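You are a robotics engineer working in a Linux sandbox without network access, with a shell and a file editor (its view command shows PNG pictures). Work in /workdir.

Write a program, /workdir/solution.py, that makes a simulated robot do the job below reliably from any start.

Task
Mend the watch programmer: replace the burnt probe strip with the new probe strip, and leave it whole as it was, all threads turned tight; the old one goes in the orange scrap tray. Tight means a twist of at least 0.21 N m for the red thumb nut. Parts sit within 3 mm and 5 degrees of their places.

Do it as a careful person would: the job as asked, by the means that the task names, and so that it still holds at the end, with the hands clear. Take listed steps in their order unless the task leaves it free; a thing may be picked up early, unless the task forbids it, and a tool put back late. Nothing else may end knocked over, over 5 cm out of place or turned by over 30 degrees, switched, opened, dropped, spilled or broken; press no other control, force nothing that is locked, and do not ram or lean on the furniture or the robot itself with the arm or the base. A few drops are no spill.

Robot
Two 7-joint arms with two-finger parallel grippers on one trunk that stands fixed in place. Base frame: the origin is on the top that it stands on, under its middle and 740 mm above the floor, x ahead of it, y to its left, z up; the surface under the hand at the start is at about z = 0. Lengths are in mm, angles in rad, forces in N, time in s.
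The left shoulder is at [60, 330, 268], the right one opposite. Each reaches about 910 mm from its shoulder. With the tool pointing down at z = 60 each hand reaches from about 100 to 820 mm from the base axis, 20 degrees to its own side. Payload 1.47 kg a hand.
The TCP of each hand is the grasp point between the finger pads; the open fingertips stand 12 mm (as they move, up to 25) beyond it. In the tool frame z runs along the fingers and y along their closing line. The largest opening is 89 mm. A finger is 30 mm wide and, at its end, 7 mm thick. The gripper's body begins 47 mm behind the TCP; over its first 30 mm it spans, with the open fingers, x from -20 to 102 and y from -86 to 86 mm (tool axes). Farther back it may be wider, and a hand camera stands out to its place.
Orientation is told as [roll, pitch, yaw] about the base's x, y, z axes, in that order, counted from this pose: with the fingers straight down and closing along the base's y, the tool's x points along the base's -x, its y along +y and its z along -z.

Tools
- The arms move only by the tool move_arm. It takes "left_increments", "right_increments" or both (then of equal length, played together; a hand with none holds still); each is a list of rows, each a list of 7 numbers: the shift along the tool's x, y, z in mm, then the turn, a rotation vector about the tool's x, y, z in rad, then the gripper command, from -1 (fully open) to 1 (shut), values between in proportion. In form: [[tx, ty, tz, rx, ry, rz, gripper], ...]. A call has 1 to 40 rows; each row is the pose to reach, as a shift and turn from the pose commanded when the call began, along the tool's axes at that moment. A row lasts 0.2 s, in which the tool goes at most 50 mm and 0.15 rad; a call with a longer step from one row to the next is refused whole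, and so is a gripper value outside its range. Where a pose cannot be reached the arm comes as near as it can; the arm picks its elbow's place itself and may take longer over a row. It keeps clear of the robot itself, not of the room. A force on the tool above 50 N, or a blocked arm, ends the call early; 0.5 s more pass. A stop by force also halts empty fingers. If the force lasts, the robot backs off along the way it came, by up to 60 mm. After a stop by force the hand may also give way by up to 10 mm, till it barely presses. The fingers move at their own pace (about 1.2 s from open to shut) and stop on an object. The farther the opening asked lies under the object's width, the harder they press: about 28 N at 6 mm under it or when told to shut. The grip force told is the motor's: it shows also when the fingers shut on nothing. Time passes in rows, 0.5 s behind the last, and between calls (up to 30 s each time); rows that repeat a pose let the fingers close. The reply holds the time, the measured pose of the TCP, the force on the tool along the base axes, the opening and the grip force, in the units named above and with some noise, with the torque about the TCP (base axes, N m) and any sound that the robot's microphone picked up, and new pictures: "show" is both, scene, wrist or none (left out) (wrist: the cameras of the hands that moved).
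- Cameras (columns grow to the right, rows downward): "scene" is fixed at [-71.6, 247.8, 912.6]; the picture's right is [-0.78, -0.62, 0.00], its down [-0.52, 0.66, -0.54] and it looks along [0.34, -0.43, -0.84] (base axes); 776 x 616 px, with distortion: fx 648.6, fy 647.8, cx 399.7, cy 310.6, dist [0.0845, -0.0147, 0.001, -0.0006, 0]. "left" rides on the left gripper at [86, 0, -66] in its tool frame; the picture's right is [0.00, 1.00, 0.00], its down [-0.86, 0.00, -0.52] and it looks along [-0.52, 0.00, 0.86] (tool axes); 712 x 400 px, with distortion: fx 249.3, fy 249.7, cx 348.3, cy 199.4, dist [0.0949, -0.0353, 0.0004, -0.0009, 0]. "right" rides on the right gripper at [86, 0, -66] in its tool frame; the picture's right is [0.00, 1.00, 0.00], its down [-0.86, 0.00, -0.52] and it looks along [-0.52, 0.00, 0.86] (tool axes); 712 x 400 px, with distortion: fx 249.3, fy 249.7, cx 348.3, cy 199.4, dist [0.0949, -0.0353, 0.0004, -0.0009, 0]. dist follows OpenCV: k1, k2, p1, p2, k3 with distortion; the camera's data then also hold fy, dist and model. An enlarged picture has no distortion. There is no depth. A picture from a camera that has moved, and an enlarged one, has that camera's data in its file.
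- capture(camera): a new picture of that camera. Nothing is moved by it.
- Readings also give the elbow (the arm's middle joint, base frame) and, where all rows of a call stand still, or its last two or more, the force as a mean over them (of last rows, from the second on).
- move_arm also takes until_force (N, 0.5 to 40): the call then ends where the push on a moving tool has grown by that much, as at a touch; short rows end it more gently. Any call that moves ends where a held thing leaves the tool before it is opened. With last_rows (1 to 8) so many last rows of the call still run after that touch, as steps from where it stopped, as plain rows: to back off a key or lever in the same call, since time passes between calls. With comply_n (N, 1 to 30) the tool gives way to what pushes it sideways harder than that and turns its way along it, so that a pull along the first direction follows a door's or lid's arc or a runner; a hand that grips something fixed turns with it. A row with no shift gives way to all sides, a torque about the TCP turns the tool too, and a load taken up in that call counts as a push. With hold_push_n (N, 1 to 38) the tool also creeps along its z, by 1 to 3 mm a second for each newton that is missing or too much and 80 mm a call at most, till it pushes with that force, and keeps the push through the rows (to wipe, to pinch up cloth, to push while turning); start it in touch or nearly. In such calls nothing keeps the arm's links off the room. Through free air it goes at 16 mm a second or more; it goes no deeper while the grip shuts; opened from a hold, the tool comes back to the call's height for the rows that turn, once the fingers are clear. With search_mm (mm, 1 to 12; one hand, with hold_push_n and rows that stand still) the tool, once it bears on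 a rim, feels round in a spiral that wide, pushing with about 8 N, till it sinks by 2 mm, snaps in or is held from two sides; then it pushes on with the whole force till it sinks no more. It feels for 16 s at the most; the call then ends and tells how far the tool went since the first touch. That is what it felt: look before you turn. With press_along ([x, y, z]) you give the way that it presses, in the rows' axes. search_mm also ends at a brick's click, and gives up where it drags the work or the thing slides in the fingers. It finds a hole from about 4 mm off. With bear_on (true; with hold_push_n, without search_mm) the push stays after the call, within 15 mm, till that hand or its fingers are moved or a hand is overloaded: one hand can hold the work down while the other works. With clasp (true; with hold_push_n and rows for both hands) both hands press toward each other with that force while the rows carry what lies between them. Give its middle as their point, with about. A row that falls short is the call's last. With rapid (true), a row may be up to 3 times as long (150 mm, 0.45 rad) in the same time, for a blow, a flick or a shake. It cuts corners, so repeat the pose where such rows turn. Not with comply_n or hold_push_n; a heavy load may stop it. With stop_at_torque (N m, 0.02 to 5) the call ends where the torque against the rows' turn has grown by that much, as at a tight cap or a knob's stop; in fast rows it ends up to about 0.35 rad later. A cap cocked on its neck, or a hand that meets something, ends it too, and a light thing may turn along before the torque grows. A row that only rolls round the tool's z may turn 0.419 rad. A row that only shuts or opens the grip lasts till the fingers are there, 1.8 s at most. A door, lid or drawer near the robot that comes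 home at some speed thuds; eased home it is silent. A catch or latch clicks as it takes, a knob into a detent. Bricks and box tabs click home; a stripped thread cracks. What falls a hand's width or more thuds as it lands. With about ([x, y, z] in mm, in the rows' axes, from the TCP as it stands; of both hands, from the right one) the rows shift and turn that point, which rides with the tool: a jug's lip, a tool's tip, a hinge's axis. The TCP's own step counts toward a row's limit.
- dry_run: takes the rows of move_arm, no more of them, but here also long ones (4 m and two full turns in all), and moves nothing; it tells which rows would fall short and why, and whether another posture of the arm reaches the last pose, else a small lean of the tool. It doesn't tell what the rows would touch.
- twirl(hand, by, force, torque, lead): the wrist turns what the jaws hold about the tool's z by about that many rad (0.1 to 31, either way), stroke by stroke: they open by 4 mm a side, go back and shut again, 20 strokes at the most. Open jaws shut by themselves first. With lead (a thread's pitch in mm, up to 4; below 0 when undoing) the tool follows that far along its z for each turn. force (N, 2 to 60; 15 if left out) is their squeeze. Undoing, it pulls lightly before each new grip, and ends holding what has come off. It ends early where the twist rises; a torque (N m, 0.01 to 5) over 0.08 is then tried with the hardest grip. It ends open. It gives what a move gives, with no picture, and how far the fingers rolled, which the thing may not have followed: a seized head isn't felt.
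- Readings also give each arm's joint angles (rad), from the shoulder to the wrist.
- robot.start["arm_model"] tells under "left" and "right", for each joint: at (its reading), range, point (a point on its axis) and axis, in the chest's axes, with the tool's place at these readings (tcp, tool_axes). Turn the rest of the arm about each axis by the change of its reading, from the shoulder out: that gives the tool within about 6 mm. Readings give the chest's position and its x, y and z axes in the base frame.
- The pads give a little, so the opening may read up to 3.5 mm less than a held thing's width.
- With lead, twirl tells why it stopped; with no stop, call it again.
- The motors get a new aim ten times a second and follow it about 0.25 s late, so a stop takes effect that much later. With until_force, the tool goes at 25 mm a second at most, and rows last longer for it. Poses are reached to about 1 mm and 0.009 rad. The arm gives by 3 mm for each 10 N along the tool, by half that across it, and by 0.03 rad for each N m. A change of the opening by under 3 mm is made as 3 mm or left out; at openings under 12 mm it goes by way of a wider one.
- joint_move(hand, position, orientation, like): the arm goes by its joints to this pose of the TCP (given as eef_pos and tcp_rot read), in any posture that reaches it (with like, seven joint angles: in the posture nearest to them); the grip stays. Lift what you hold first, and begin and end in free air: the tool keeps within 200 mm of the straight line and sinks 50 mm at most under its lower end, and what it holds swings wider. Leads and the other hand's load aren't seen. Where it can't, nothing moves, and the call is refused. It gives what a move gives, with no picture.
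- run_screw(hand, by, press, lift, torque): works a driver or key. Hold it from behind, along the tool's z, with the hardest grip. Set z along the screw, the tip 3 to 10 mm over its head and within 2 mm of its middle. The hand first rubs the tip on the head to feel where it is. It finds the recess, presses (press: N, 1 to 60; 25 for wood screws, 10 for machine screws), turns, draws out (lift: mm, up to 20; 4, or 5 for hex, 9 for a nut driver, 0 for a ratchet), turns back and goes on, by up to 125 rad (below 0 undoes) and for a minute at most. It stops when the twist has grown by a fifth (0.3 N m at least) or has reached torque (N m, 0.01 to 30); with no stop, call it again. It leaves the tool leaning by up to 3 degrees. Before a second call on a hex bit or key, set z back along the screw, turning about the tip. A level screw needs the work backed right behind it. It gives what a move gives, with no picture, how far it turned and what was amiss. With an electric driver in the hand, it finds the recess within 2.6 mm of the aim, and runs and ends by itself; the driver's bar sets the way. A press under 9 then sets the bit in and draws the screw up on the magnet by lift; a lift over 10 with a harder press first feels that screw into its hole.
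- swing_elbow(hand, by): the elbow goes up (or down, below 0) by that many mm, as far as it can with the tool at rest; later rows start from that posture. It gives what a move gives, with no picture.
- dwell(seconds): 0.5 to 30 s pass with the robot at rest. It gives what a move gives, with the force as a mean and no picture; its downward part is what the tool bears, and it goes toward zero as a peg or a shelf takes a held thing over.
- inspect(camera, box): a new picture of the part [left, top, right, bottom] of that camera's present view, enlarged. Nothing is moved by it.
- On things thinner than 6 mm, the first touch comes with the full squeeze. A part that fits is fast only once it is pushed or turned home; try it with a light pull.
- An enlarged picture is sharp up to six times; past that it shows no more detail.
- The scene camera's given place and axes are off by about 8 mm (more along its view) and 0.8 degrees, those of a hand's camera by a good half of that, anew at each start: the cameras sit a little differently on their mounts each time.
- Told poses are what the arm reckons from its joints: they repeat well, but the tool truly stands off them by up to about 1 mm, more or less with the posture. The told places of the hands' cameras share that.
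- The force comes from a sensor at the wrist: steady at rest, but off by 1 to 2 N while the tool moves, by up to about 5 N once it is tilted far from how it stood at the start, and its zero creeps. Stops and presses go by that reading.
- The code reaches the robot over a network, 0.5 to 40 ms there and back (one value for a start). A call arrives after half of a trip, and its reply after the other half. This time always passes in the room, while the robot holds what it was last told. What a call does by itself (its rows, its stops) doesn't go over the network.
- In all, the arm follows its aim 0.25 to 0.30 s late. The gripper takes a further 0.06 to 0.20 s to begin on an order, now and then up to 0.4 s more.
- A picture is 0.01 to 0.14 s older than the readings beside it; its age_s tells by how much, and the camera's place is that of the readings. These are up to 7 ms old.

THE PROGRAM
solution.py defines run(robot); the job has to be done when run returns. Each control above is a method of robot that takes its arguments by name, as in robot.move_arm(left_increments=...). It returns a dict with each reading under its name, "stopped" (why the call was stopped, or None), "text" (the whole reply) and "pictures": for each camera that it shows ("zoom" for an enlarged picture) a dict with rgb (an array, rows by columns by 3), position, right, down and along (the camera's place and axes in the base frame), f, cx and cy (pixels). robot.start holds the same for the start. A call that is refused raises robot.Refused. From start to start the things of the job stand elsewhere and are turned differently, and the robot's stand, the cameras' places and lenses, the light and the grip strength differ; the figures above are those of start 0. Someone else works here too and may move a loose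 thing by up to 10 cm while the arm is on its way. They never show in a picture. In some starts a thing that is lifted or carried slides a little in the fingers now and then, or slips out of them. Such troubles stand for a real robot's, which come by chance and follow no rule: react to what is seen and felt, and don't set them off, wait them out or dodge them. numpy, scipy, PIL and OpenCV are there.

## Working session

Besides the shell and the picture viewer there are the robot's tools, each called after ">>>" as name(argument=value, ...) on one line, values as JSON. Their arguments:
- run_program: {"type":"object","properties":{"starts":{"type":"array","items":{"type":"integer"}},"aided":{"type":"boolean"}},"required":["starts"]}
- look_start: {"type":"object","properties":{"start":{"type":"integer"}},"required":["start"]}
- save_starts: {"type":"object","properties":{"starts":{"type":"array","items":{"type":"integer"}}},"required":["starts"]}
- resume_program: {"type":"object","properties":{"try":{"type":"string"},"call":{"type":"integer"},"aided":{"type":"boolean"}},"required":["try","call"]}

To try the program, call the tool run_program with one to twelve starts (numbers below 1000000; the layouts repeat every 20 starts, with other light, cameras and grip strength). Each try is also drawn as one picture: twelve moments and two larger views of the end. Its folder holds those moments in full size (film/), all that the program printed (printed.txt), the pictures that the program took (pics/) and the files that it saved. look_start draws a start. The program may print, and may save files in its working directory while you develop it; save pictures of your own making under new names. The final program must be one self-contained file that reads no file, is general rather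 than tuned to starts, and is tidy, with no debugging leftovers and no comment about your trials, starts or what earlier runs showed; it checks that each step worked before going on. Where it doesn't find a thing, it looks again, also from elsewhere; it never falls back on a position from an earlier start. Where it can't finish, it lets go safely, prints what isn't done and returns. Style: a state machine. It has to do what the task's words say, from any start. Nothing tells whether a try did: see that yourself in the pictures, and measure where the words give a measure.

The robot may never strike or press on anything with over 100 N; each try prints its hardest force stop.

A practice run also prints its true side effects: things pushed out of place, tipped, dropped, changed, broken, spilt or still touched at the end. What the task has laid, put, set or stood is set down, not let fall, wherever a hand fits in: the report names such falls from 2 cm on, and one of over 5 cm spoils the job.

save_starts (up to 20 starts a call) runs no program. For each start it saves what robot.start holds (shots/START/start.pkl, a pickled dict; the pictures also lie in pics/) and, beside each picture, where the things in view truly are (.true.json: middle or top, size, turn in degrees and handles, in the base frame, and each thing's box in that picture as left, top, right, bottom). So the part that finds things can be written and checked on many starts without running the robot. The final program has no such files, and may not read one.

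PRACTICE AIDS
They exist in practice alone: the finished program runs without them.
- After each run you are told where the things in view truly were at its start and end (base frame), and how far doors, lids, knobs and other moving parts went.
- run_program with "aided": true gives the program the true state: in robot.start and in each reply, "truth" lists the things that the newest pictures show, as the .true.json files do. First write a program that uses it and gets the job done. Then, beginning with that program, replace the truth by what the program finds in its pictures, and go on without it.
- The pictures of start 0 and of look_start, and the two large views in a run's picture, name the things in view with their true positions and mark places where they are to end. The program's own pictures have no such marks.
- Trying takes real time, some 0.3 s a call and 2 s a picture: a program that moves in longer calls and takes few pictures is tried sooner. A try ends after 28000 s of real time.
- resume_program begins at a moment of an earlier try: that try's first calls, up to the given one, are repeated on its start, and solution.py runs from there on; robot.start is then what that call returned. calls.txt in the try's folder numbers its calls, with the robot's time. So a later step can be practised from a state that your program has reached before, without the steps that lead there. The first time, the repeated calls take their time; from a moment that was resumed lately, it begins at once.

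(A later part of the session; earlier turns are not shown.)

```bash
cd /workdir && cat dev/dr.sh && dev/dr.sh 064 2>&1 | head -120; wc -l src/*
```

```text
#!/bin/bash
# drop summary
for d in /workdir/runs/$1_start${2:-*}; do echo "== $(basename $d)"; grep -E "Setback|MOVED|Traceback|Error|SUMMARY|left the tool|passed its limit" $d/log.txt | grep -v "let go" | sed 's/SUMMARY //; s/Setback in /! /; s/thumb nut/nut/g; s/probe //g; s/\. / /g; s/\.\]/]/g; s/\.0\b//g; s/  */ /g' | cut -c1-105 | uniq -c | sed 's/^ *1 //' | head -${3:-24}; done
== 064_start0
drop nest plate to TABLE row 19 of 23 foot [-365 115 31]
exam True TABLE lean 0 tilt 0.00 [344 250 6] ([344, 251, 6], 0)
calls 630 clock 1036 MB 254 left []
== 064_start1
drop right nut to TABLE row 2 of 17 foot [131 -8 114]
exam True None lean 0.7 tilt 0.00 [ 96 -259 12] ([98, -262, 14], 90)
! PUSH: the right arm would fall short
exam True None lean 1.6 tilt 0.00 [ 98 -261 14] ([98, -262, 14], 90)
! PUSH: no hand gets at the right nut
exam True None lean 1.6 tilt 0.00 [ 98 -261 14] ([98, -262, 14], 90)
! PUSH: no hand gets at the right nut
exam True None lean 0.8 tilt 0.00 [ 93 -261 12] ([98, -262, 14], 90)
! PUSH: no hand gets at the right nut
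exam True None lean 0.8 tilt 0.00 [ 93 -262 12] ([98, -262, 14], 90)
! PUSH: no hand gets at the right nut
exam True None lean 0.9 tilt 0.00 [ 91 -261 12] ([98, -262, 14], 90)
! PUSH: the left arm falls short
exam True None lean 0.8 tilt 0.00 [ 91 -261 12] ([98, -262, 14], 90)
! PUSH: no hand gets at the right nut
calls 298 clock 575 MB 206 left ['right nut on the table']
== 064_start11
drop right nut to TABLE row 17 of 41 foot [ 251 -106 24]
exam True TABLE lean 0 tilt 0.00 [ 412 -304 10] ([412, -304, 10], 0)
calls 524 clock 918 MB 190 left []
== 064_start17
drop nest plate to TABLE row 6 of 14 foot [ 84 -68 61]
exam True None lean 3.1 tilt 0.32 [221 -29 13] ([222, -29, 13], 161)
exam True None lean -1.6 tilt 0.00 [ 255 -457 27] ([256, -456, 27], 90)
exam True None lean 3.1 tilt 0.00 [482 439 6] ([482, 438, 6], 179)
exam True None lean -1.6 tilt 0.00 [ 320 -472 27] ([320, -472, 27], 90)
exam True None lean 3.1 tilt 0.00 [480 441 6] ([480, 440, 6], 179)
exam True None lean -1.6 tilt 0.00 [ 320 -473 27] ([321, -473, 27], 90)
exam True None lean 3.1 tilt 0.00 [483 440 6] ([483, 439, 6], 180)
exam True None lean -1.6 tilt 0.00 [ 319 -472 27] ([320, -472, 27], 90)
exam True None lean 3.1 tilt 0.00 [481 443 6] ([481, 442, 6], 179)
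exam True None lean -1.6 tilt 0.00 [ 255 -263 27] ([256, -263, 27], 90)
exam True None lean 3.1 tilt 0.00 [481 441 6] ([481, 440, 6], 0)
exam True None lean 1.6 tilt 0.00 [ 320 -470 27] ([320, -471, 27], 90)
exam True None lean 3.1 tilt 0.00 [480 440 6] ([480, 440, 6], 0)
exam True None lean 1.6 tilt 0.00 [ 319 -471 27] ([320, -471, 27], 90)
exam True TABLE lean 0 tilt 0.00 [481 440 6] ([480, 440, 6], 0)
exam False None lean 0 tilt 0.00 [555 439 13] ([197, 39, 6], 180)
exam True None lean 3.1 tilt 0.00 [ 176 -103 6] ([176, -103, 6], 180)
exam True None lean 2.4 tilt 0.00 [289 843 15] ([197, 39, 6], 180)
exam True None lean 1.8 tilt 0.00 [177 833 16] ([197, 39, 6], 180)
exam False None lean 0 tilt 0.00 [405 442 14] ([197, 39, 6], 180)
exam True None lean 3.1 tilt 0.00 [201 -24 6] ([202, -7, 6], 180)
! PICK_UP: there is no room to right the watch module 1
      9 ! CARRY: the left arm falls short
== 064_start2
drop left nut to TABLE row 28 of 41 foot [-193 -43 42]
exam True None lean 3.1 tilt 0.00 [374 313 10] ([374, 314, 10], 180)
exam True None lean 1.6 tilt 0.00 [450 556 14] ([450, 555, 14], 90)
exam True TABLE lean 0 tilt 0.00 [445 551 10] ([446, 551, 10], 0)
drop right nut to TABLE row 6 of 13 foot [142 -44 96]
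exam True None lean 3.1 tilt 0.00 [322 -72 10] ([321, -71, 10], 180)
 !! 238 stopped in row 5 (left hand): the held thing left the tool; the commanded pose is now the measure
! CARRY: it slipped out of the left hand
exam True None lean 3.1 tilt 0.00 [314 -67 10] ([314, -68, 10], 180)
      2 ! CARRY: the left arm falls short
exam True None lean 1.6 tilt 0.00 [287 330 14] ([288, 329, 14], 90)
exam True TABLE lean 0 tilt 0.00 [366 583 10] ([366, 583, 10], 0)
 !! 322 stopped in row 7 (left hand): the held thing left the tool; the commanded pose is now the measure
! LIFT: it slipped out of the left hand
exam True SEAT lean 0 tilt 0.01 [380 95 75] ([380, 95, 75], 0)
drop burnt strip to TRAY row 7 of 14 foot [119 79 48]
exam True None lean 0 tilt 0.03 [455 -7 45] ([456, -6, 44], 1)
exam True TRAY lean 0 tilt 0.00 [ 428 -225 14] ([428, -225, 14], 0)
drop nest plate to SEAT row 8 of 13 foot [ 17 -39 115]
exam True TABLE lean 0 tilt 0.00 [286 59 6] ([286, 58, 6], 0)
exam True TABLE lean 0 tilt 0.00 [234 117 6] ([232, 118, 6], 0)
exam True TABLE lean 0 tilt 0.00 [230 156 6] ([232, 157, 6], 0)
exam True TABLE lean 0 tilt 0.00 [233 180 6] ([232, 180, 6], 0)
 !! 615 stopped in row 2 (left hand): the force on the tool passed its limit at 50 N (the readings are fr
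== 064_start3
drop right nut to TABLE row 15 of 52 foot [252 18 48]
exam True None lean 3.1 tilt 0.00 [ 286 -476 14] ([230, -320, 115], 0)
exam True None lean 1.6 tilt 0.00 [ 479 -502 14] ([480, -502, 14], 90)
exam True None lean 1.6 tilt 0.00 [ 398 -474 14] ([397, -472, 14], 90)
exam True TABLE lean 0 tilt 0.00 [ 478 -506 10] ([478, -506, 10], 0)
drop clamp bar to TABLE row 12 of 15 foot [-164 -103 25]
exam True TABLE lean 0 tilt 0.00 [126 -57 9] ([127, -58, 9], 0)
      4 exam False None lean 0 tilt 0.00 [ 160 -536 6] ([159, -537, 6], 0)
! SEARCH: the watch module 1 is nowhere to be seen
      4 exam False None lean 0 tilt 0.00 [ 160 -536 6] ([159, -537, 6], 0)
! SEARCH: the watch module 1 is nowhere to be seen
      2 exam False None lean 0 tilt 0.00 [ 160 -536 6] ([159, -537, 6], 0)
      2 exam False None lean 0.6 tilt 0.00 [ 134 -404 93] ([230, -280, 61], 0)
! SEARCH: the watch module 1 is nowhere to be seen
      2 exam False None lean 0.6 tilt 0.00 [ 134 -404 93] ([230, -280, 61], 0)
      2 exam False None lean 1.8 tilt 0.00 [ 141 -426 85] ([159, -537, 6], 0)
! SEARCH: the watch module 1 is nowhere to be seen
      5 exam False None lean 1.8 tilt 0.00 [ 141 -426 85] ([159, -537, 6], 0)
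! SEARCH: the watch module 1 is nowhere to be seen
      3 exam False None lean 1.8 tilt 0.00 [ 141 -426 85] ([159, -537, 6], 0)
exam True None lean 0 tilt 0.18 [ 156 -533 -9] ([159, -537, 6], 0)
! PICK_UP: the fingers meet something beside the watch module 1
      3 exam False None lean 0 tilt 0.18 [ 156 -533 -9] ([159, -537, 6], 0)
exam False None lean 0 tilt 0.18 [ 155 -540 -1] ([159, -537, 6], 0)
== 064_start4
drop right nut to TABLE row 8 of 42 foot [ 98 -37 108]
exam True None lean 0.7 tilt 0.00 [ 77 -120 12] ([77, -122, 12], 42)
exam True TABLE lean 0 tilt 0.00 [304 136 10] ([304, 135, 10], 0)
 !! 202 stopped in row 7 (left hand): the held thing left the tool; the commanded pose is now the measure
! LIFT: it slipped out of the left hand
exam True SEAT lean 0 tilt 0.01 [229 -55 75] ([230, -55, 75], 0)
 !! 363 stopped in row 6 (right hand): the held thing left the tool; the commanded pose is now the measur
! CARRY: it slipped out of the right hand
exam True None lean 3.1 tilt 0.11 [114 43 16] ([114, 44, 15], 174)
exam True None lean 1.6 tilt 0.00 [ 478 -346 27] ([478, -346, 27], 90)
exam True TABLE lean 0 tilt 0.00 [384 391 6] ([384, 391, 6], 0)
exam False None lean 0 tilt 0.00 [459 391 13] ([115, 119, 6], 180)
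exam True None lean 3.1 tilt 0.00 [114 70 6] ([111, 70, 6], 180)
exam True None lean 2.7 tilt 0.00 [198 763 11] ([115, 119, 6], 180)
exam True None lean 2.9 tilt 0.00 [135 756 8] ([115, 119, 6], 180)
exam True None lean 2.4 tilt 0.00 [ 75 756 15] ([115, 119, 6], 180)
 !! 620 stopped in row 1 (left hand): the force on the tool passed its limit at 50 N (the readings are fr
! PICK_UP: stopped in row 1 (left hand): the force on the tool passed its limit at 50 N (the readings are
exam True None lean 2.9 tilt 0.00 [112 70 8] ([112, 69, 6], 180)
    31 src/00_header.py
   107 src/10_frames.py
   247 src/20_edges.py
   106 src/30_shapes.py
   186 src/40_colours.py
   190 src/45_parts.py
   148 src/47_seek.py
   185 src/50_arm.py
    98 src/55_wrench.py
   288 src/60_planning.py
   901 src/70_job.py
  2487 total
```

```bash
cd /workdir && cat src/70_job.py
```

```text
# ---------------------------------------------------------------- the job

TRANSIT = 350.0          # the TCP's height for moves over the leaflet
PARKED, LOOKOUTS = 620.0, (480.0, 580.0, 400.0)
TRAY_FLOOR = 4.0
HEAD_DOWN = 2.6          # a nut that leans more can be righted from any side
NEARLY_SHUT = 3.0
STUD_NECK = 16.0         # a stud's threaded end; below it the stud is thicker
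IN_HAND = (0.3, 1, 3, 0.002, 0.03, 0.01)    # how far a part may shift and turn between the pads
NEST_PLAY = (2.7, 2.7, 6, 0.1, 0.1, 0.1)    # how far off a module in its nest may seem
TIGHT = 0.35             # N m; the job asks for 0.21
SETBACKS_A_STEP, PLANS_A_STEP = 7, 16
ALL_ROUND = (-2.1, -0.7, 0.7, 2.1)
VIEWPOINTS = ((60, 0), (30, 0), (0, 0), (-30, 0), (110, 0), (30, 110), (30, -110), (160, 0), (110, 110), (110, -110))
NUT_SIDES = (np.arange(14) + 0.5) * np.pi / 7
NUT_IN_HAND = (1.5, 1.5, 1.0, 0.01, 0.01, 0.1)
PROBES = ((0, 0), (1, 0), (-1, 0), (2, 0), (-2, 0), (0, 1), (0, -1), (1.2, 1.2), (-1.2, -1.2), (-1.2, 1.2), (1.2, -1.2))


class State(enum.Enum):
    SURVEY = enum.auto()
    CALIBRATE = enum.auto()
    ALLOT = enum.auto()
    NEXT = enum.auto()
    COUNT = enum.auto()
    PLAN = enum.auto()
    SIGHT = enum.auto()
    GRASP = enum.auto()
    PICK_UP = enum.auto()
    MAKE_ROOM = enum.auto()
    PUSH = enum.auto()
    TURN_OVER = enum.auto()
    UNSCREW = enum.auto()
    LIFT = enum.auto()
    CARRY = enum.auto()
    ENTER = enum.auto()
    CENTRE = enum.auto()
    LOWER = enum.auto()
    SCREW = enum.auto()
    TIGHTEN = enum.auto()
    RELEASE = enum.auto()
    VERIFY = enum.auto()
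    RECOVER = enum.auto()
    FIND = enum.auto()
    SEARCH = enum.auto()
    INSPECT = enum.auto()
    WITHDRAW = enum.auto()
    END = enum.auto()


class Job:
    """The state machine. Each state is the method of its name, and gives the next state."""

    def __init__(self, robot):
        self.robot = robot
        self.arms = [Arm(robot, "left"), Arm(robot, "right")]
        first, second = (Part(f"{side} thumb nut", NUT, shift(x, 0, 84), Place.SEAT)
                         for side, x in (("left", -STUD_X), ("right", STUD_X)))
        self.bar = bar = Part("clamp bar", BAR, shift(z=66), Place.SEAT)
        self.plate = plate = Part("nest plate", PLATE, shift(z=47), Place.SEAT)
        burnt = Part("burnt probe strip", BURNT_STRIP, shift(z=35), Place.SEAT)
        self.new = Part("new probe strip", STRIP, shift(z=35), Place.TABLE)
        self.modules = [Part(f"watch module {k}", MODULE, shift(x, 0, 8), Place.SEAT, plate)
                        for k, x in enumerate(NESTS_X, 1)]
        self.room = Room(self.arms, [first, second, bar, plate, burnt, self.new, *self.modules])
        self.steps = [Step(part, Place.TABLE) for part in (first, second, bar, plate)] + [Step(burnt, Place.TRAY)]
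        self.steps += [Step(part, Place.SEAT) for part in (self.new, plate, bar, first, second)]
        # The bar rocks on the modules, so the nuts are drawn up in turns, with the bar level.
        self.steps += [Step(second, Place.SEAT, SEATED, slack=0.8), Step(first, Place.SEAT, SEATED),
                       Step(second, Place.SEAT, TIGHT), Step(first, Place.SEAT, TIGHT)]
        self.views = []
        self.device_for = {}     # the programmer's pose as each arm reckons it
        self.parked = set()
        self.lost = []           # parts that have to be looked for
        self.cleared = set()     # pairs of a part and a neighbour that was taken out of its way
        self.counts_due = 0      # after a fall, how often the modules are checked at the most
        self.setbacks = self.plans = 0
        self.arm = self.part = self.target = None
        self.held = None         # the part's pose in the tool's frame
        self.seen = None         # the same as the camera makes it out, which is a little off in height and pitch
        self.clarity = 0.0       # the share of its edges that the camera made out then
        self.goal = None         # the pose that it is to be brought to
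        self.holding = False

    def run(self):
        state = State.SURVEY
        while state is not State.END:
            state = self.advance(state)

    def advance(self, state):
        try:
            return getattr(self, state.name.lower())()
        except (Setback, self.robot.Refused) as trouble:
            print(f"Setback in {state.name}: {trouble}")
            self.setbacks += 1
            if isinstance(trouble, Slipped) and self.holding:
                self.part.pose, self.holding, self.counts_due = self.arm.pose @ self.held, False, 3
                if self.part is self.plate:
                    self.plate.kind = BARE_PLATE
            return State.END if state is State.WITHDRAW or self.setbacks > 2 * SETBACKS_A_STEP else State.RECOVER

    # ------------------------------------------------------------ getting about

    @staticmethod
    def lookout(arm, z):
        """A pose high before the arm's base, with the camera looking down on the table."""
        return downward(*arm.base, z, 0) @ shift(x=210) @ spin(y=0.4)

    def above(self, arm, pose):
        """The pose at the height for long moves that lies nearest to straight above this one."""
        spoke, reach = pose[:2, 3] - arm.base, apart(pose, arm.base)
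        poses = np.array([downward(*(arm.base + spoke * np.clip(reach, least, 560) / reach), TRANSIT, heading(pose))
                          for least in range(200, 440, 40)])
        return poses[self.room.cramp(arm, poses).argmin()]

    def park(self, arm):
        if arm not in self.parked:
            if arm.aim[2, 3] < TRANSIT - 5:
                clear = at_height(arm.aim, max(arm.aim[2, 3], 200))
                with contextlib.suppress(OutOfReach):
                    arm.follow(line(arm.aim, clear) + line(clear, self.above(arm, arm.aim)))
            arm.jump(self.lookout(arm, PARKED))
            self.parked.add(arm)

    def travel(self, goal):
        """Bring the working hand to a pose in free air, with the other arm out of the way."""
        self.park(self.room.other(self.arm))
        if self.arm.is_wound_up and not self.holding:
            self.park(self.arm)
        self.steer(self.arm, goal)

    def steer(self, arm, goal):
        if arm in self.parked:
            self.parked.remove(arm)
            arm.jump(self.above(arm, goal))
        load, balls = self.part if self.holding and arm is self.arm else None, hand_balls(arm.opening)
        if load:
            balls = np.vstack([balls, load_balls(load.kind, self.held)])
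        way = self.room.route(arm, arm.aim, goal, balls, load)
        if way is None:
            arm.beyond.append(goal)
            raise OutOfReach(f"the {arm.side} hand has no clear way")
        legs = zip([arm.aim] + way[1], way[1])
        poses = [pose for leg in legs for pose in line(*leg, 30 if load else 45, 0.145)] + [goal]
        arm.venture(poses, self.room.is_by_wall(arm))

    def easiest(self, poses, reluctance=0.7):
        """Of these poses in free air the one that suits the working arm best, the earlier the better; or None."""
        cost = self.room.strain(self.arm, np.array(poses), self.arm.opening, self.room.fixtures())
        cost += reluctance * np.arange(len(poses))
        return poses[cost.argmin()] if np.isfinite(cost.min()) else None

    def overview(self, z):
        """Pictures of the whole table from both hands at this height: of its front part and of its back part."""
        views = []
        for arm in sorted(self.arms, key=lambda each: each is not self.arm):
            self.park(arm)
        for arm in self.arms:
            arm.jump(self.lookout(arm, z))
            for pitch in (0, 0.28):
                arm.glide(arm.aim @ spin(y=pitch), rest=1)
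                views.append(arm.look())
                if arm.camera.table is None:
                    arm.camera.table = table_colour(views[-1])
            arm.jump(self.lookout(arm, PARKED))
        return views

    def views_from(self, choices):
        """The working hand's views, each from the easiest of some poses, as far as it reaches them."""
        views = []
        for poses in choices:
            if (pose := self.easiest(poses)) is not None:
                with contextlib.suppress(OutOfReach):
                    self.travel(pose)
                    views.append(self.arm.look())
        return views

    def views_round(self, centre, rolls):
        """Views of a place from above, one for each roll."""
        azimuths = self.arm.bearing(centre) + np.array(rolls)
        return self.views_from([downward(*centre[:2, 3], z, azimuth) @ shift(*step) for step in VIEWPOINTS]
                               for azimuth, z in zip(azimuths, itertools.cycle((230, 190))))

    def views_close(self):
        """Views straight down on the nuts, from where the hand will be when it brings the long parts."""
        ends = [self.room.device @ spin(z=side) for side in (0, np.pi)]
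        poses = [downward(*(end @ shift(x=40))[:2, 3], 135, heading(end)) for end in ends]
        return self.views_from([pose] for pose in sorted(poses, key=self.arm.roll, reverse=True))

    # ------------------------------------------------------------ getting to know the table

    def survey(self):
        """Find the programmer, the leaflet, the tray and the new strip."""
        room, self.views = self.room, []
        for z in LOOKOUTS:
            self.views += self.overview(z)
            score, device = NUT_PAIR.find(self.views, room.chart)
            room.device = device if inverse(device)[1, 3] < 0 else device @ spin(z=np.pi)
            if min(score, self.find_surroundings()) > 0.35:
                return State.CALIBRATE
        raise Setback("not all things of the job are in sight")

    def find_surroundings(self):
        room = self.room
        leaflet_score, room.leaflet = find_leaflet(self.views, room.device)
        tray_score, room.tray = find_tray(self.views, room.chart)
        strip_score, self.new.pose = STRIP.blot.find(self.views, room.chart, blinds=room.blinds(self.new))
        room.map_table(self.views)
        return min(leaflet_score, tray_score, strip_score)

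    def calibrate(self):
        """Each hand looks at the programmer from all round, to learn how its camera sits and where the studs are."""
        room = self.room
        for self.arm in [arm for arm in self.arms if arm not in self.device_for]:
            views = self.views_round(room.device, np.array(ALL_ROUND) + 0.15 * self.setbacks)
            if len(views) < 2:
                raise Setback(f"the {self.arm.side} hand can't look at the programmer")
            self.arm.camera.error = np.zeros(6)
            pose, share = calibrate(views, room.device, self.arm.camera)
            if share < 0.5:
                raise Setback(f"the {self.arm.side} camera doesn't make out the programmer")
            room.device = pose
            self.device_for[self.arm], _ = refine(whole_shape(), pose, views + 2 * self.views_close(),
                                                  (3, 3, 0, 0, 0, 0.02), camera=self.arm.camera)
            print("   near", self.arm.camera.error[:3], (1000 * self.arm.camera.error[3:]).round(), self.device_for[self.arm][:2, 3], heading(self.device_for[self.arm]))
        self.find_surroundings()
        for part in room.parts:
            if part.place is Place.SEAT and not part.carrier:
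                part.pose = room.device @ part.seat
        return State.ALLOT

    def allot(self):
        """Keep the nearest free places on the table for the long parts."""
        for self.part in (self.plate, self.bar):
            if self.choose_grip(Place.TABLE):
                self.room.taken.append((self.part, (self.goal, *self.part.kind.box, 8)))
        return State.NEXT

    # ------------------------------------------------------------ planning a step

    def next(self):
        """Take up the first step that is not done."""
        while self.steps and self.steps[0].done:
            print(f"Done: {self.steps.pop(0)}.")
            self.setbacks = self.plans = 0
        if not self.steps:
            return State.INSPECT
        self.part = self.lost[0] if self.lost else self.steps[0].part
        if self.lost:
            return State.FIND
        if self.counts_due and self.bar.place is Place.TABLE and self.part.place and not self.part.carrier:
            return State.COUNT
        return State.PLAN if self.plans < PLANS_A_STEP else State.WITHDRAW

    def count(self):
        """See whether the modules lie in their nests. Those that don't go back there by way of the table."""
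        self.part = plate = self.plate
        views = self.survey_near(plate.pose)
        pose, share = fit(BARE_PLATE, self.pose_for(self.arm), views, (3, 3, 0, 0, 0, 0.02), (2, 2, 0, 0, 0, 0.02))
        if share < 0.45:
            raise Setback(f"the {plate.name} isn't where it was")
        self.counts_due -= 1
        for module in self.modules:
            nest = pose @ module.seat
            seen, share = fit(MODULE, raised(nest, 1), views, (4.5, 4.5, 1.5, 0, 0, 0.15), (2, 2, 1.5, 0.1, 0.1, 0.1))
            off = inverse(nest) @ seen
            print("   nest %.2f" % share, off[:3, 3], rotvec(off[:3, :3]))
            is_in = share > FAIR_FIT and np.all(np.abs(np.r_[off[:3, 3], rotvec(off[:3, :3])]) < NEST_PLAY)
            module.place = Place.SEAT if is_in or not self.counts_due else None
            module.pose = nest if module.place else seen if share > GOOD_FIT else None
        astray = [module for module in self.modules if not module.place]
        self.lost = [module for module in astray if module.pose is None]
        self.steps[:0] = [Step(module, place) for place in (Place.TABLE, Place.SEAT) for module in astray]
        plate.pose, plate.kind = pose, BARE_PLATE if astray else PLATE
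        if not astray:
            self.counts_due = 0
            for module in self.modules:
                module.pose = None
        return State.NEXT

    def seat_for(self, arm):
        return (self.part.carrier.pose if self.part.carrier else self.device_for[arm]) @ self.part.seat

    def pose_for(self, arm):
        return self.seat_for(arm) if self.part.place is Place.SEAT else self.part.pose

    def on_stud(self, pose):
        return self.part.kind is NUT and not self.part.lean and apart(pose, self.room.device @ self.part.seat) < 4

    def is_askew(self):
        """Whether the part lies as it fell, in none of its places."""
        return self.part.place is None and not self.on_stud(self.part.pose)

    def sense(self):
        """Which way the present step turns a nut that is on its stud."""
        return DO_UP if self.steps[0].twist and self.part.place is Place.SEAT else UNDO

    def stroke_window(self, arm):
        """The middle of the best range of rolls for turning the nut on its stud, and what it costs."""
        middles, seat = np.linspace(-0.8, 0.8, 9), self.seat_for(arm)
        costs = [self.room.strain(arm, np.array([self.at_stud(arm, seat, middle + roll)
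< truncated lines 304-600 >
... self.held.copy()
        guess[[0, 2], 3] = (inverse(arm.pose) @ self.part.pose)[[0, 2], 3]
        pose, _ = fit(kind, arm.pose @ guess, views, (0, 0, 0, 0, 0, 0) if kind is not NUT else (3, 3, 0, 0, 0, 0),
                      (0.05, 1, 0, 0, 0, 0.01) if kind is not NUT else (1.5, 1.5, 0, 0, 0, 0.1))
        seen, self.clarity = refine(kind.shape, pose, views, IN_HAND if kind is not NUT else NUT_IN_HAND)
        print("   seen %.2f" % self.clarity, (inverse(pose) @ seen)[:3, 3])
        if kind is NUT:
            pose[:3, :3] = seen[:3, :3] = (arm.pose @ guess)[:3, :3]
        self.held, self.seen = inverse(arm.pose) @ pose, inverse(arm.pose) @ seen

    def wrench(self, nut):
        return Wrench(self.arm, nut, self.part.seat[2, 3], self.stroke_window(self.arm)[0])

    def unscrew(self):
        self.part.place, self.part.twist = None, 0.0
        self.wrench(self.part.pose).run_off()
        self.holding = True
        return State.LIFT

    def lift(self):
        """Draw the part straight up, clear of what it stands in."""
        arm, part = self.arm, self.part
        foot = arm.pose @ self.held
        clear = {Place.SEAT: part.seat[2, 3] + part.kind.entry + 6, Place.TRAY: 40, Place.TABLE: 12}
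        rise = max(clear[self.room.place_under(foot)] - apply(foot, part.kind.ends)[:, 2].min(), 3)
        if arm.glide(raised(arm.aim, rise), step=5, until_force=15):
            part.pose, self.holding = arm.pose @ self.held, False
            raise Setback(f"the {part.name} sticks")
        self.check_hold()
        return State.TURN_OVER if part.needs_turning_over and not self.setbacks > SETBACKS_A_STEP else State.CARRY

    def check_hold(self):
        """See whether the part has slid in the fingers."""
        arm, kind = self.arm, self.part.kind
        if arm.width < arm.opening + 3:
            raise Slipped(f"the {self.part.name} has left the fingers")
        if not self.clarity:
            return
        views, guess = [arm.look()], arm.pose @ self.seen
        if kind is NUT:
            pose, share = fit(kind, guess, views, (4.5, 4.5, 0, 0, 0, 0), NUT_IN_HAND)
            pose[:3, :3] = guess[:3, :3]
        else:
            pose, share = refine(kind.shape, guess, views, IN_HAND)
            pads = arm.pose @ shift(z=finger_length(arm.width) - 10)
            for sideways, swing in itertools.product((0, 12), (0, 0.16, -0.16, 0.32, -0.32, 0.48, -0.48)):
                if share < (0.7 if sideways else 0.9) * self.clarity:
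                    sunk = pads @ shift(z=4.5) @ spin(y=swing) @ inverse(pads) @ guess
                    slid, more = fit(kind, sunk, views, (sideways, 0, 4.5, 0, 0.08, 0), IN_HAND)
                    pose, share = (slid, more) if more > share + 0.05 else (pose, share)
        print("   share %.2f of %.2f" % (share, self.clarity))
        if share < 0.7 * self.clarity:
            self.clarity = 0
            raise Setback(f"the {self.part.name} isn't seen in the fingers as it was")
        seen = inverse(arm.pose) @ pose
        self.seen, self.held = seen, seen @ inverse(self.seen) @ self.held
        if self.target is Place.SEAT and tilt(spin(x=np.pi) @ self.held) > 0.12:
            raise Setback(f"the {self.part.name} has swung in the fingers")

    # ------------------------------------------------------------ bringing it and setting it down

    def carry(self):
        """Bring the part over its goal."""
        self.bring()
        if self.target is Place.TRAY and not self.is_over_tray():
            self.aim_at_tray()
            self.bring()
        return State.ENTER if self.target is Place.SEAT else State.LOWER

    def bring(self):
        height = self.part.kind.entry + 12 if self.target is Place.SEAT else CARRY_FLOOR
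        height = TRAY_BOX[1][2] + MARGIN if self.target is Place.TRAY else height
        self.travel(raised(self.goal, height) @ inverse(self.held))
        self.check_hold()

    def held_view(self):
        view = self.arm.look()
        view.blinds.append((self.arm.pose @ self.held @ self.part.kind.lie(self.part.lean), *self.part.kind.box))
        return view

    def is_over_tray(self):
        """Whether the tray's rim shows all round the part in the hand."""
        _, share = fit_tray(self.room.tray, [self.held_view()], reach=12)
        print("   over tray %.2f" % share)
        return share > 0.5

    def note_tray(self, views):
        """See where the tray stands now. Tells whether it was seen."""
        room = self.room
        score, pose = find_tray(views, Chart.around(room.tray, 300))
        print("   tray", round(score, 2), pose[:2, 3], heading(pose))
        room.tray = pose if score > 0.45 else room.tray
        return score > 0.45

    def aim_at_tray(self):
        """Look for the tray from beside its place, where the strip in the hand doesn't hide it."""
        tool = raised(self.goal @ inverse(self.held), 130)
        sides = [tool @ shift(45, y) @ spin(z=roll) for roll in (0, 0.6, -0.6) for y in (-120, 120)]
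        while (pose := self.easiest(sides)) is not None:
            sides = [side for side in sides if side is not pose]
            self.travel(pose)
            if self.note_tray([self.held_view()]) or self.note_tray([each.look() for each in self.parked]):
                if self.choose_anew(Place.TRAY) or self.choose_anew(Place.TABLE):
                    return
                break
        raise Setback("the hand doesn't get over the tray")

    def enter(self):
        """Feel the part onto the ends of its studs or between its brackets."""
        arm, kind = self.arm, self.part.kind
        if kind is NUT:
            return self.enter_nut()
        height, inside = kind.entry, max(kind.entry - 9, 2)
        for probe in PROBES:
            goal = self.goal @ shift(*probe)
            tool = goal @ inverse(self.held)
            arm.settle(raised(tool, height + 4))
            arm.sink(tool[2, 3] + inside - 3, step=1.0, force=3)
            print("   probe", probe, (arm.pose - tool)[:3, 3].round(1), arm.force, arm.torque)
            height = arm.pose[2, 3] - tool[2, 3]
            if height < inside:
                self.goal = goal
                return State.CENTRE if kind.entry > STUD_NECK else State.LOWER
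            arm.glide(raised(arm.aim, 5), rest=1)
            self.check_hold()
        raise Setback(f"the {self.part.name} doesn't go in")

    def centre(self):
        """The studs are thicker below their ends, so feel out the middle of the play before going down."""
        arm = self.arm
        level, neck = arm.aim[2, 3], (self.goal @ inverse(self.held))[2, 3] + self.part.kind.entry - STUD_NECK
        for _ in range(5):
            middle = arm.feel_play(at_height(arm.aim, level), reach=3.2)
            print("   centre", (inverse(self.goal) @ middle @ self.held)[:2, 3], wrap(heading(middle @ self.held) - heading(self.goal)) * 1000)
            arm.settle(middle)
            self.goal = at_height(middle @ self.held, self.goal[2, 3])
            arm.sink(neck - 7, step=1.0, force=3)
            print("   neck", round(arm.pose[2, 3] - neck, 1))
            if arm.pose[2, 3] < neck - 4.5:
                return State.LOWER
        raise Setback(f"the {self.part.name} doesn't go down its studs")

    def enter_nut(self):
        arm, tool = self.arm, self.goal @ inverse(self.held)
        arm.settle(raised(tool, NUT.entry + 3))
        if not arm.glide(raised(tool, THREAD_LENGTH - 4), step=1.0, until_force=3):
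            raise Setback(f"the {self.part.name} misses its stud")
        touch = arm.pose[2, 3] - tool[2, 3]
        if touch > THREAD_LENGTH + 1.5:
            arm.feel_in(push=5, reach=5)
        height = arm.pose[2, 3] - tool[2, 3]
        print("   nut", round(touch, 1), round(height, 1), (arm.pose - tool)[:2, 3], arm.force)
        if height > max(THREAD_LENGTH + 3, touch - 4.5):
            raise Setback(f"the {self.part.name} doesn't go onto its stud")
        return State.SCREW

    def lower(self):
        """Feel the part down till it rests."""
        arm, tool = self.arm, self.goal @ inverse(self.held)
        if self.target is not Place.SEAT:
            arm.glide(raised(tool, arm.aim[2, 3] - tool[2, 3]))
        arm.sink(tool[2, 3] + 8, step=4, force=5)
        arm.sink(tool[2, 3] - 7, step=1.0, force=3)
        print("   down", (arm.pose - tool)[:3, 3].round(1), arm.force, arm.torque)
        if arm.pose[2, 3] > tool[2, 3] + 10:
            if self.target is Place.TABLE:
                self.room.taken.append((None, (self.goal, *self.part.kind.box, 0)))
            raise Setback(f"the {self.part.name} stops short of its place")
        if self.target is Place.SEAT:
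            self.check_hold()
            print("   ends", apply(inverse(self.goal) @ arm.pose @ self.held, self.part.kind.ends)[:, 2])
        return State.RELEASE

    def screw(self):
        """Start the nut on its thread and run it down."""
        wrench = self.wrench(self.arm.pose @ self.held)
        wrench.catch()
        self.part.pose, self.holding = self.goal, False
        wrench.run_on()
        return State.RELEASE

    def tighten(self):
        step, nut = self.steps[0], self.part
        wrench = self.wrench(nut.pose)
        wrench.seat()
        if step.twist > SEATED:
            twist = wrench.tighten(step.twist)
            print(f"The {nut.name} stands {twist:.2f} N m.")
            if twist < 0.75 * step.twist:
                raise Setback(f"the {nut.name} doesn't get tight")
        if step.slack:
            wrench.regrip(UNDO)
            wrench.turn(UNDO * step.slack, step=0.1)
        nut.twist = step.twist
        return State.RELEASE

    def release(self):
        arm = self.arm
        self.part.pose, self.part.is_in_the_way, self.holding = self.goal, False, False
        arm.grip(self.part.opening)
        clear, above = raised(arm.aim, 25), self.hover(arm.aim)
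        with contextlib.suppress(OutOfReach):
            arm.follow(line(arm.aim, clear, 12) + line(clear, above) + [above])
        return State.VERIFY if self.clarity else State.FIND

    def verify(self):
        """See that the part lies where it was meant to."""
        part = self.part
        views = self.look_twice() if self.target is Place.SEAT else [self.arm.look()]
        if self.target is Place.TRAY:
            self.note_tray(views)
        pose = self.locate(views, part.pose)
        if pose is not None:
            self.note(pose)
        if pose is None or part.place is not self.target:
            raise Setback(f"the {part.name} isn't seen {self.target.value}")
        return State.NEXT

    # ------------------------------------------------------------ after a setback

    def recover(self):
        """Try again with the part in hand, or set it down; with an empty hand, get clear and look for it."""
        arm, given_up = self.arm, self.setbacks > SETBACKS_A_STEP
        if self.part is None:
            return State.WITHDRAW if self.setbacks > 2 else State.SURVEY
        if self.holding and self.setbacks <= SETBACKS_A_STEP + 2:
            self.choose_anew(Place.TABLE)
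            return State.LIFT
        if self.holding:
            self.holding = False
            arm.sink(self.part.kind.grip_height - 7, step=2, force=4)
        if arm not in self.parked:
            arm.grip(self.part.opening)
            with contextlib.suppress(OutOfReach):
                arm.glide(at_height(arm.aim, max(arm.aim[2, 3], 150)), step=12, rest=1)
        return State.WITHDRAW if given_up else State.FIND

    def survey_near(self, centre):
        """Views of a place from all round, by the arm that suits it, or else by the other."""
        last = self.arm
        for self.arm in sorted(self.arms, key=lambda arm: abs(apart(centre, arm.base) - 330) + 60 * (arm is not last)):
            views = self.views_round(centre, np.array(ALL_ROUND) + 0.15 * (self.setbacks - 1))
            if len(views) > 1:
                break
        return views

    def examine(self, centre, first=True):
        """Look at a place from all round. Tells whether the part is near there, and notes how it lies."""
        part, room, views = self.part, self.room, self.survey_near(centre)
        if len(views) < 2:
            return False
        kind, volume = part.kind, room.volume(centre, views, part)
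        ways = list(seek_small(kind, volume) if kind.is_small
                    else seek_long(kind, volume, self.seat_for(self.arm), room.nooks(part)))
        for each in sorted(ways, key=lambda way: -way[0])[:3]: print("   way", round(each[0]), room.likelihood(part.kind, *each[1:]), each[1][:3, 3], round(np.degrees(heading(each[1]))), round(tilt(each[1]), 2), round(each[2], 1))
        if not ways:
            return False
        _, stance, part.lean = max(ways, key=lambda way: way[0] * room.likelihood(kind, *way[1:]))
        self.note(stance if part.lean else facing_like(stance, part.pose))
        self.lost = [each for each in self.lost if each is not part]
        return self.examine(stance, first=False) if first and apart(stance, centre) > 80 else True

    def find(self):
        """Look for the part round where it was last. A fallen plate may have strewn its modules over the table."""
        if self.part.kind is BARE_PLATE:
            self.room.map_table(self.overview(LOOKOUTS[0]))
        if self.part.pose is None:
            self.part.pose = self.seat_for(self.arm)
        return State.NEXT if self.examine(self.part.pose) else State.SEARCH

    def search(self):
        """Look for the part all over the table, and then closely at the likeliest places."""
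        part, room = self.part, self.room
        spots = [part.kind.blot.find([view], room.chart, blinds=room.blinds(part))
                 for view in self.overview(LOOKOUTS[self.setbacks % len(LOOKOUTS)])]
        spots.sort(key=lambda spot: -spot[0])
        places = [pose for score, pose in spots if score > 0.25] + [room.device, room.tray]
        for k, place in enumerate(places):
            if all(apart(place, other) > 80 for other in places[:k]) and self.examine(place):
                return State.NEXT
        raise Setback(f"the {part.name} is nowhere to be seen")

    # ------------------------------------------------------------ the end

    def inspect(self):
        """A last look at the whole programmer."""
        views = self.views_round(self.room.device, (-0.7, 0.7))
        _, share = refine(whole_shape(), self.device_for[self.arm], views, (1, 1, 1, 0, 0, 0.005))
        print("   whole", share)
        print("The programmer is whole again." if share > 0.5 else "The programmer doesn't look as it did.")
        return State.WITHDRAW

    def withdraw(self):
        for step in self.steps:
            print(f"Not done: {step}.")
        for arm in sorted(self.arms, key=lambda each: each is not self.arm):
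            self.park(arm)
        return State.END


def run(robot):
    Job(robot).run()
```

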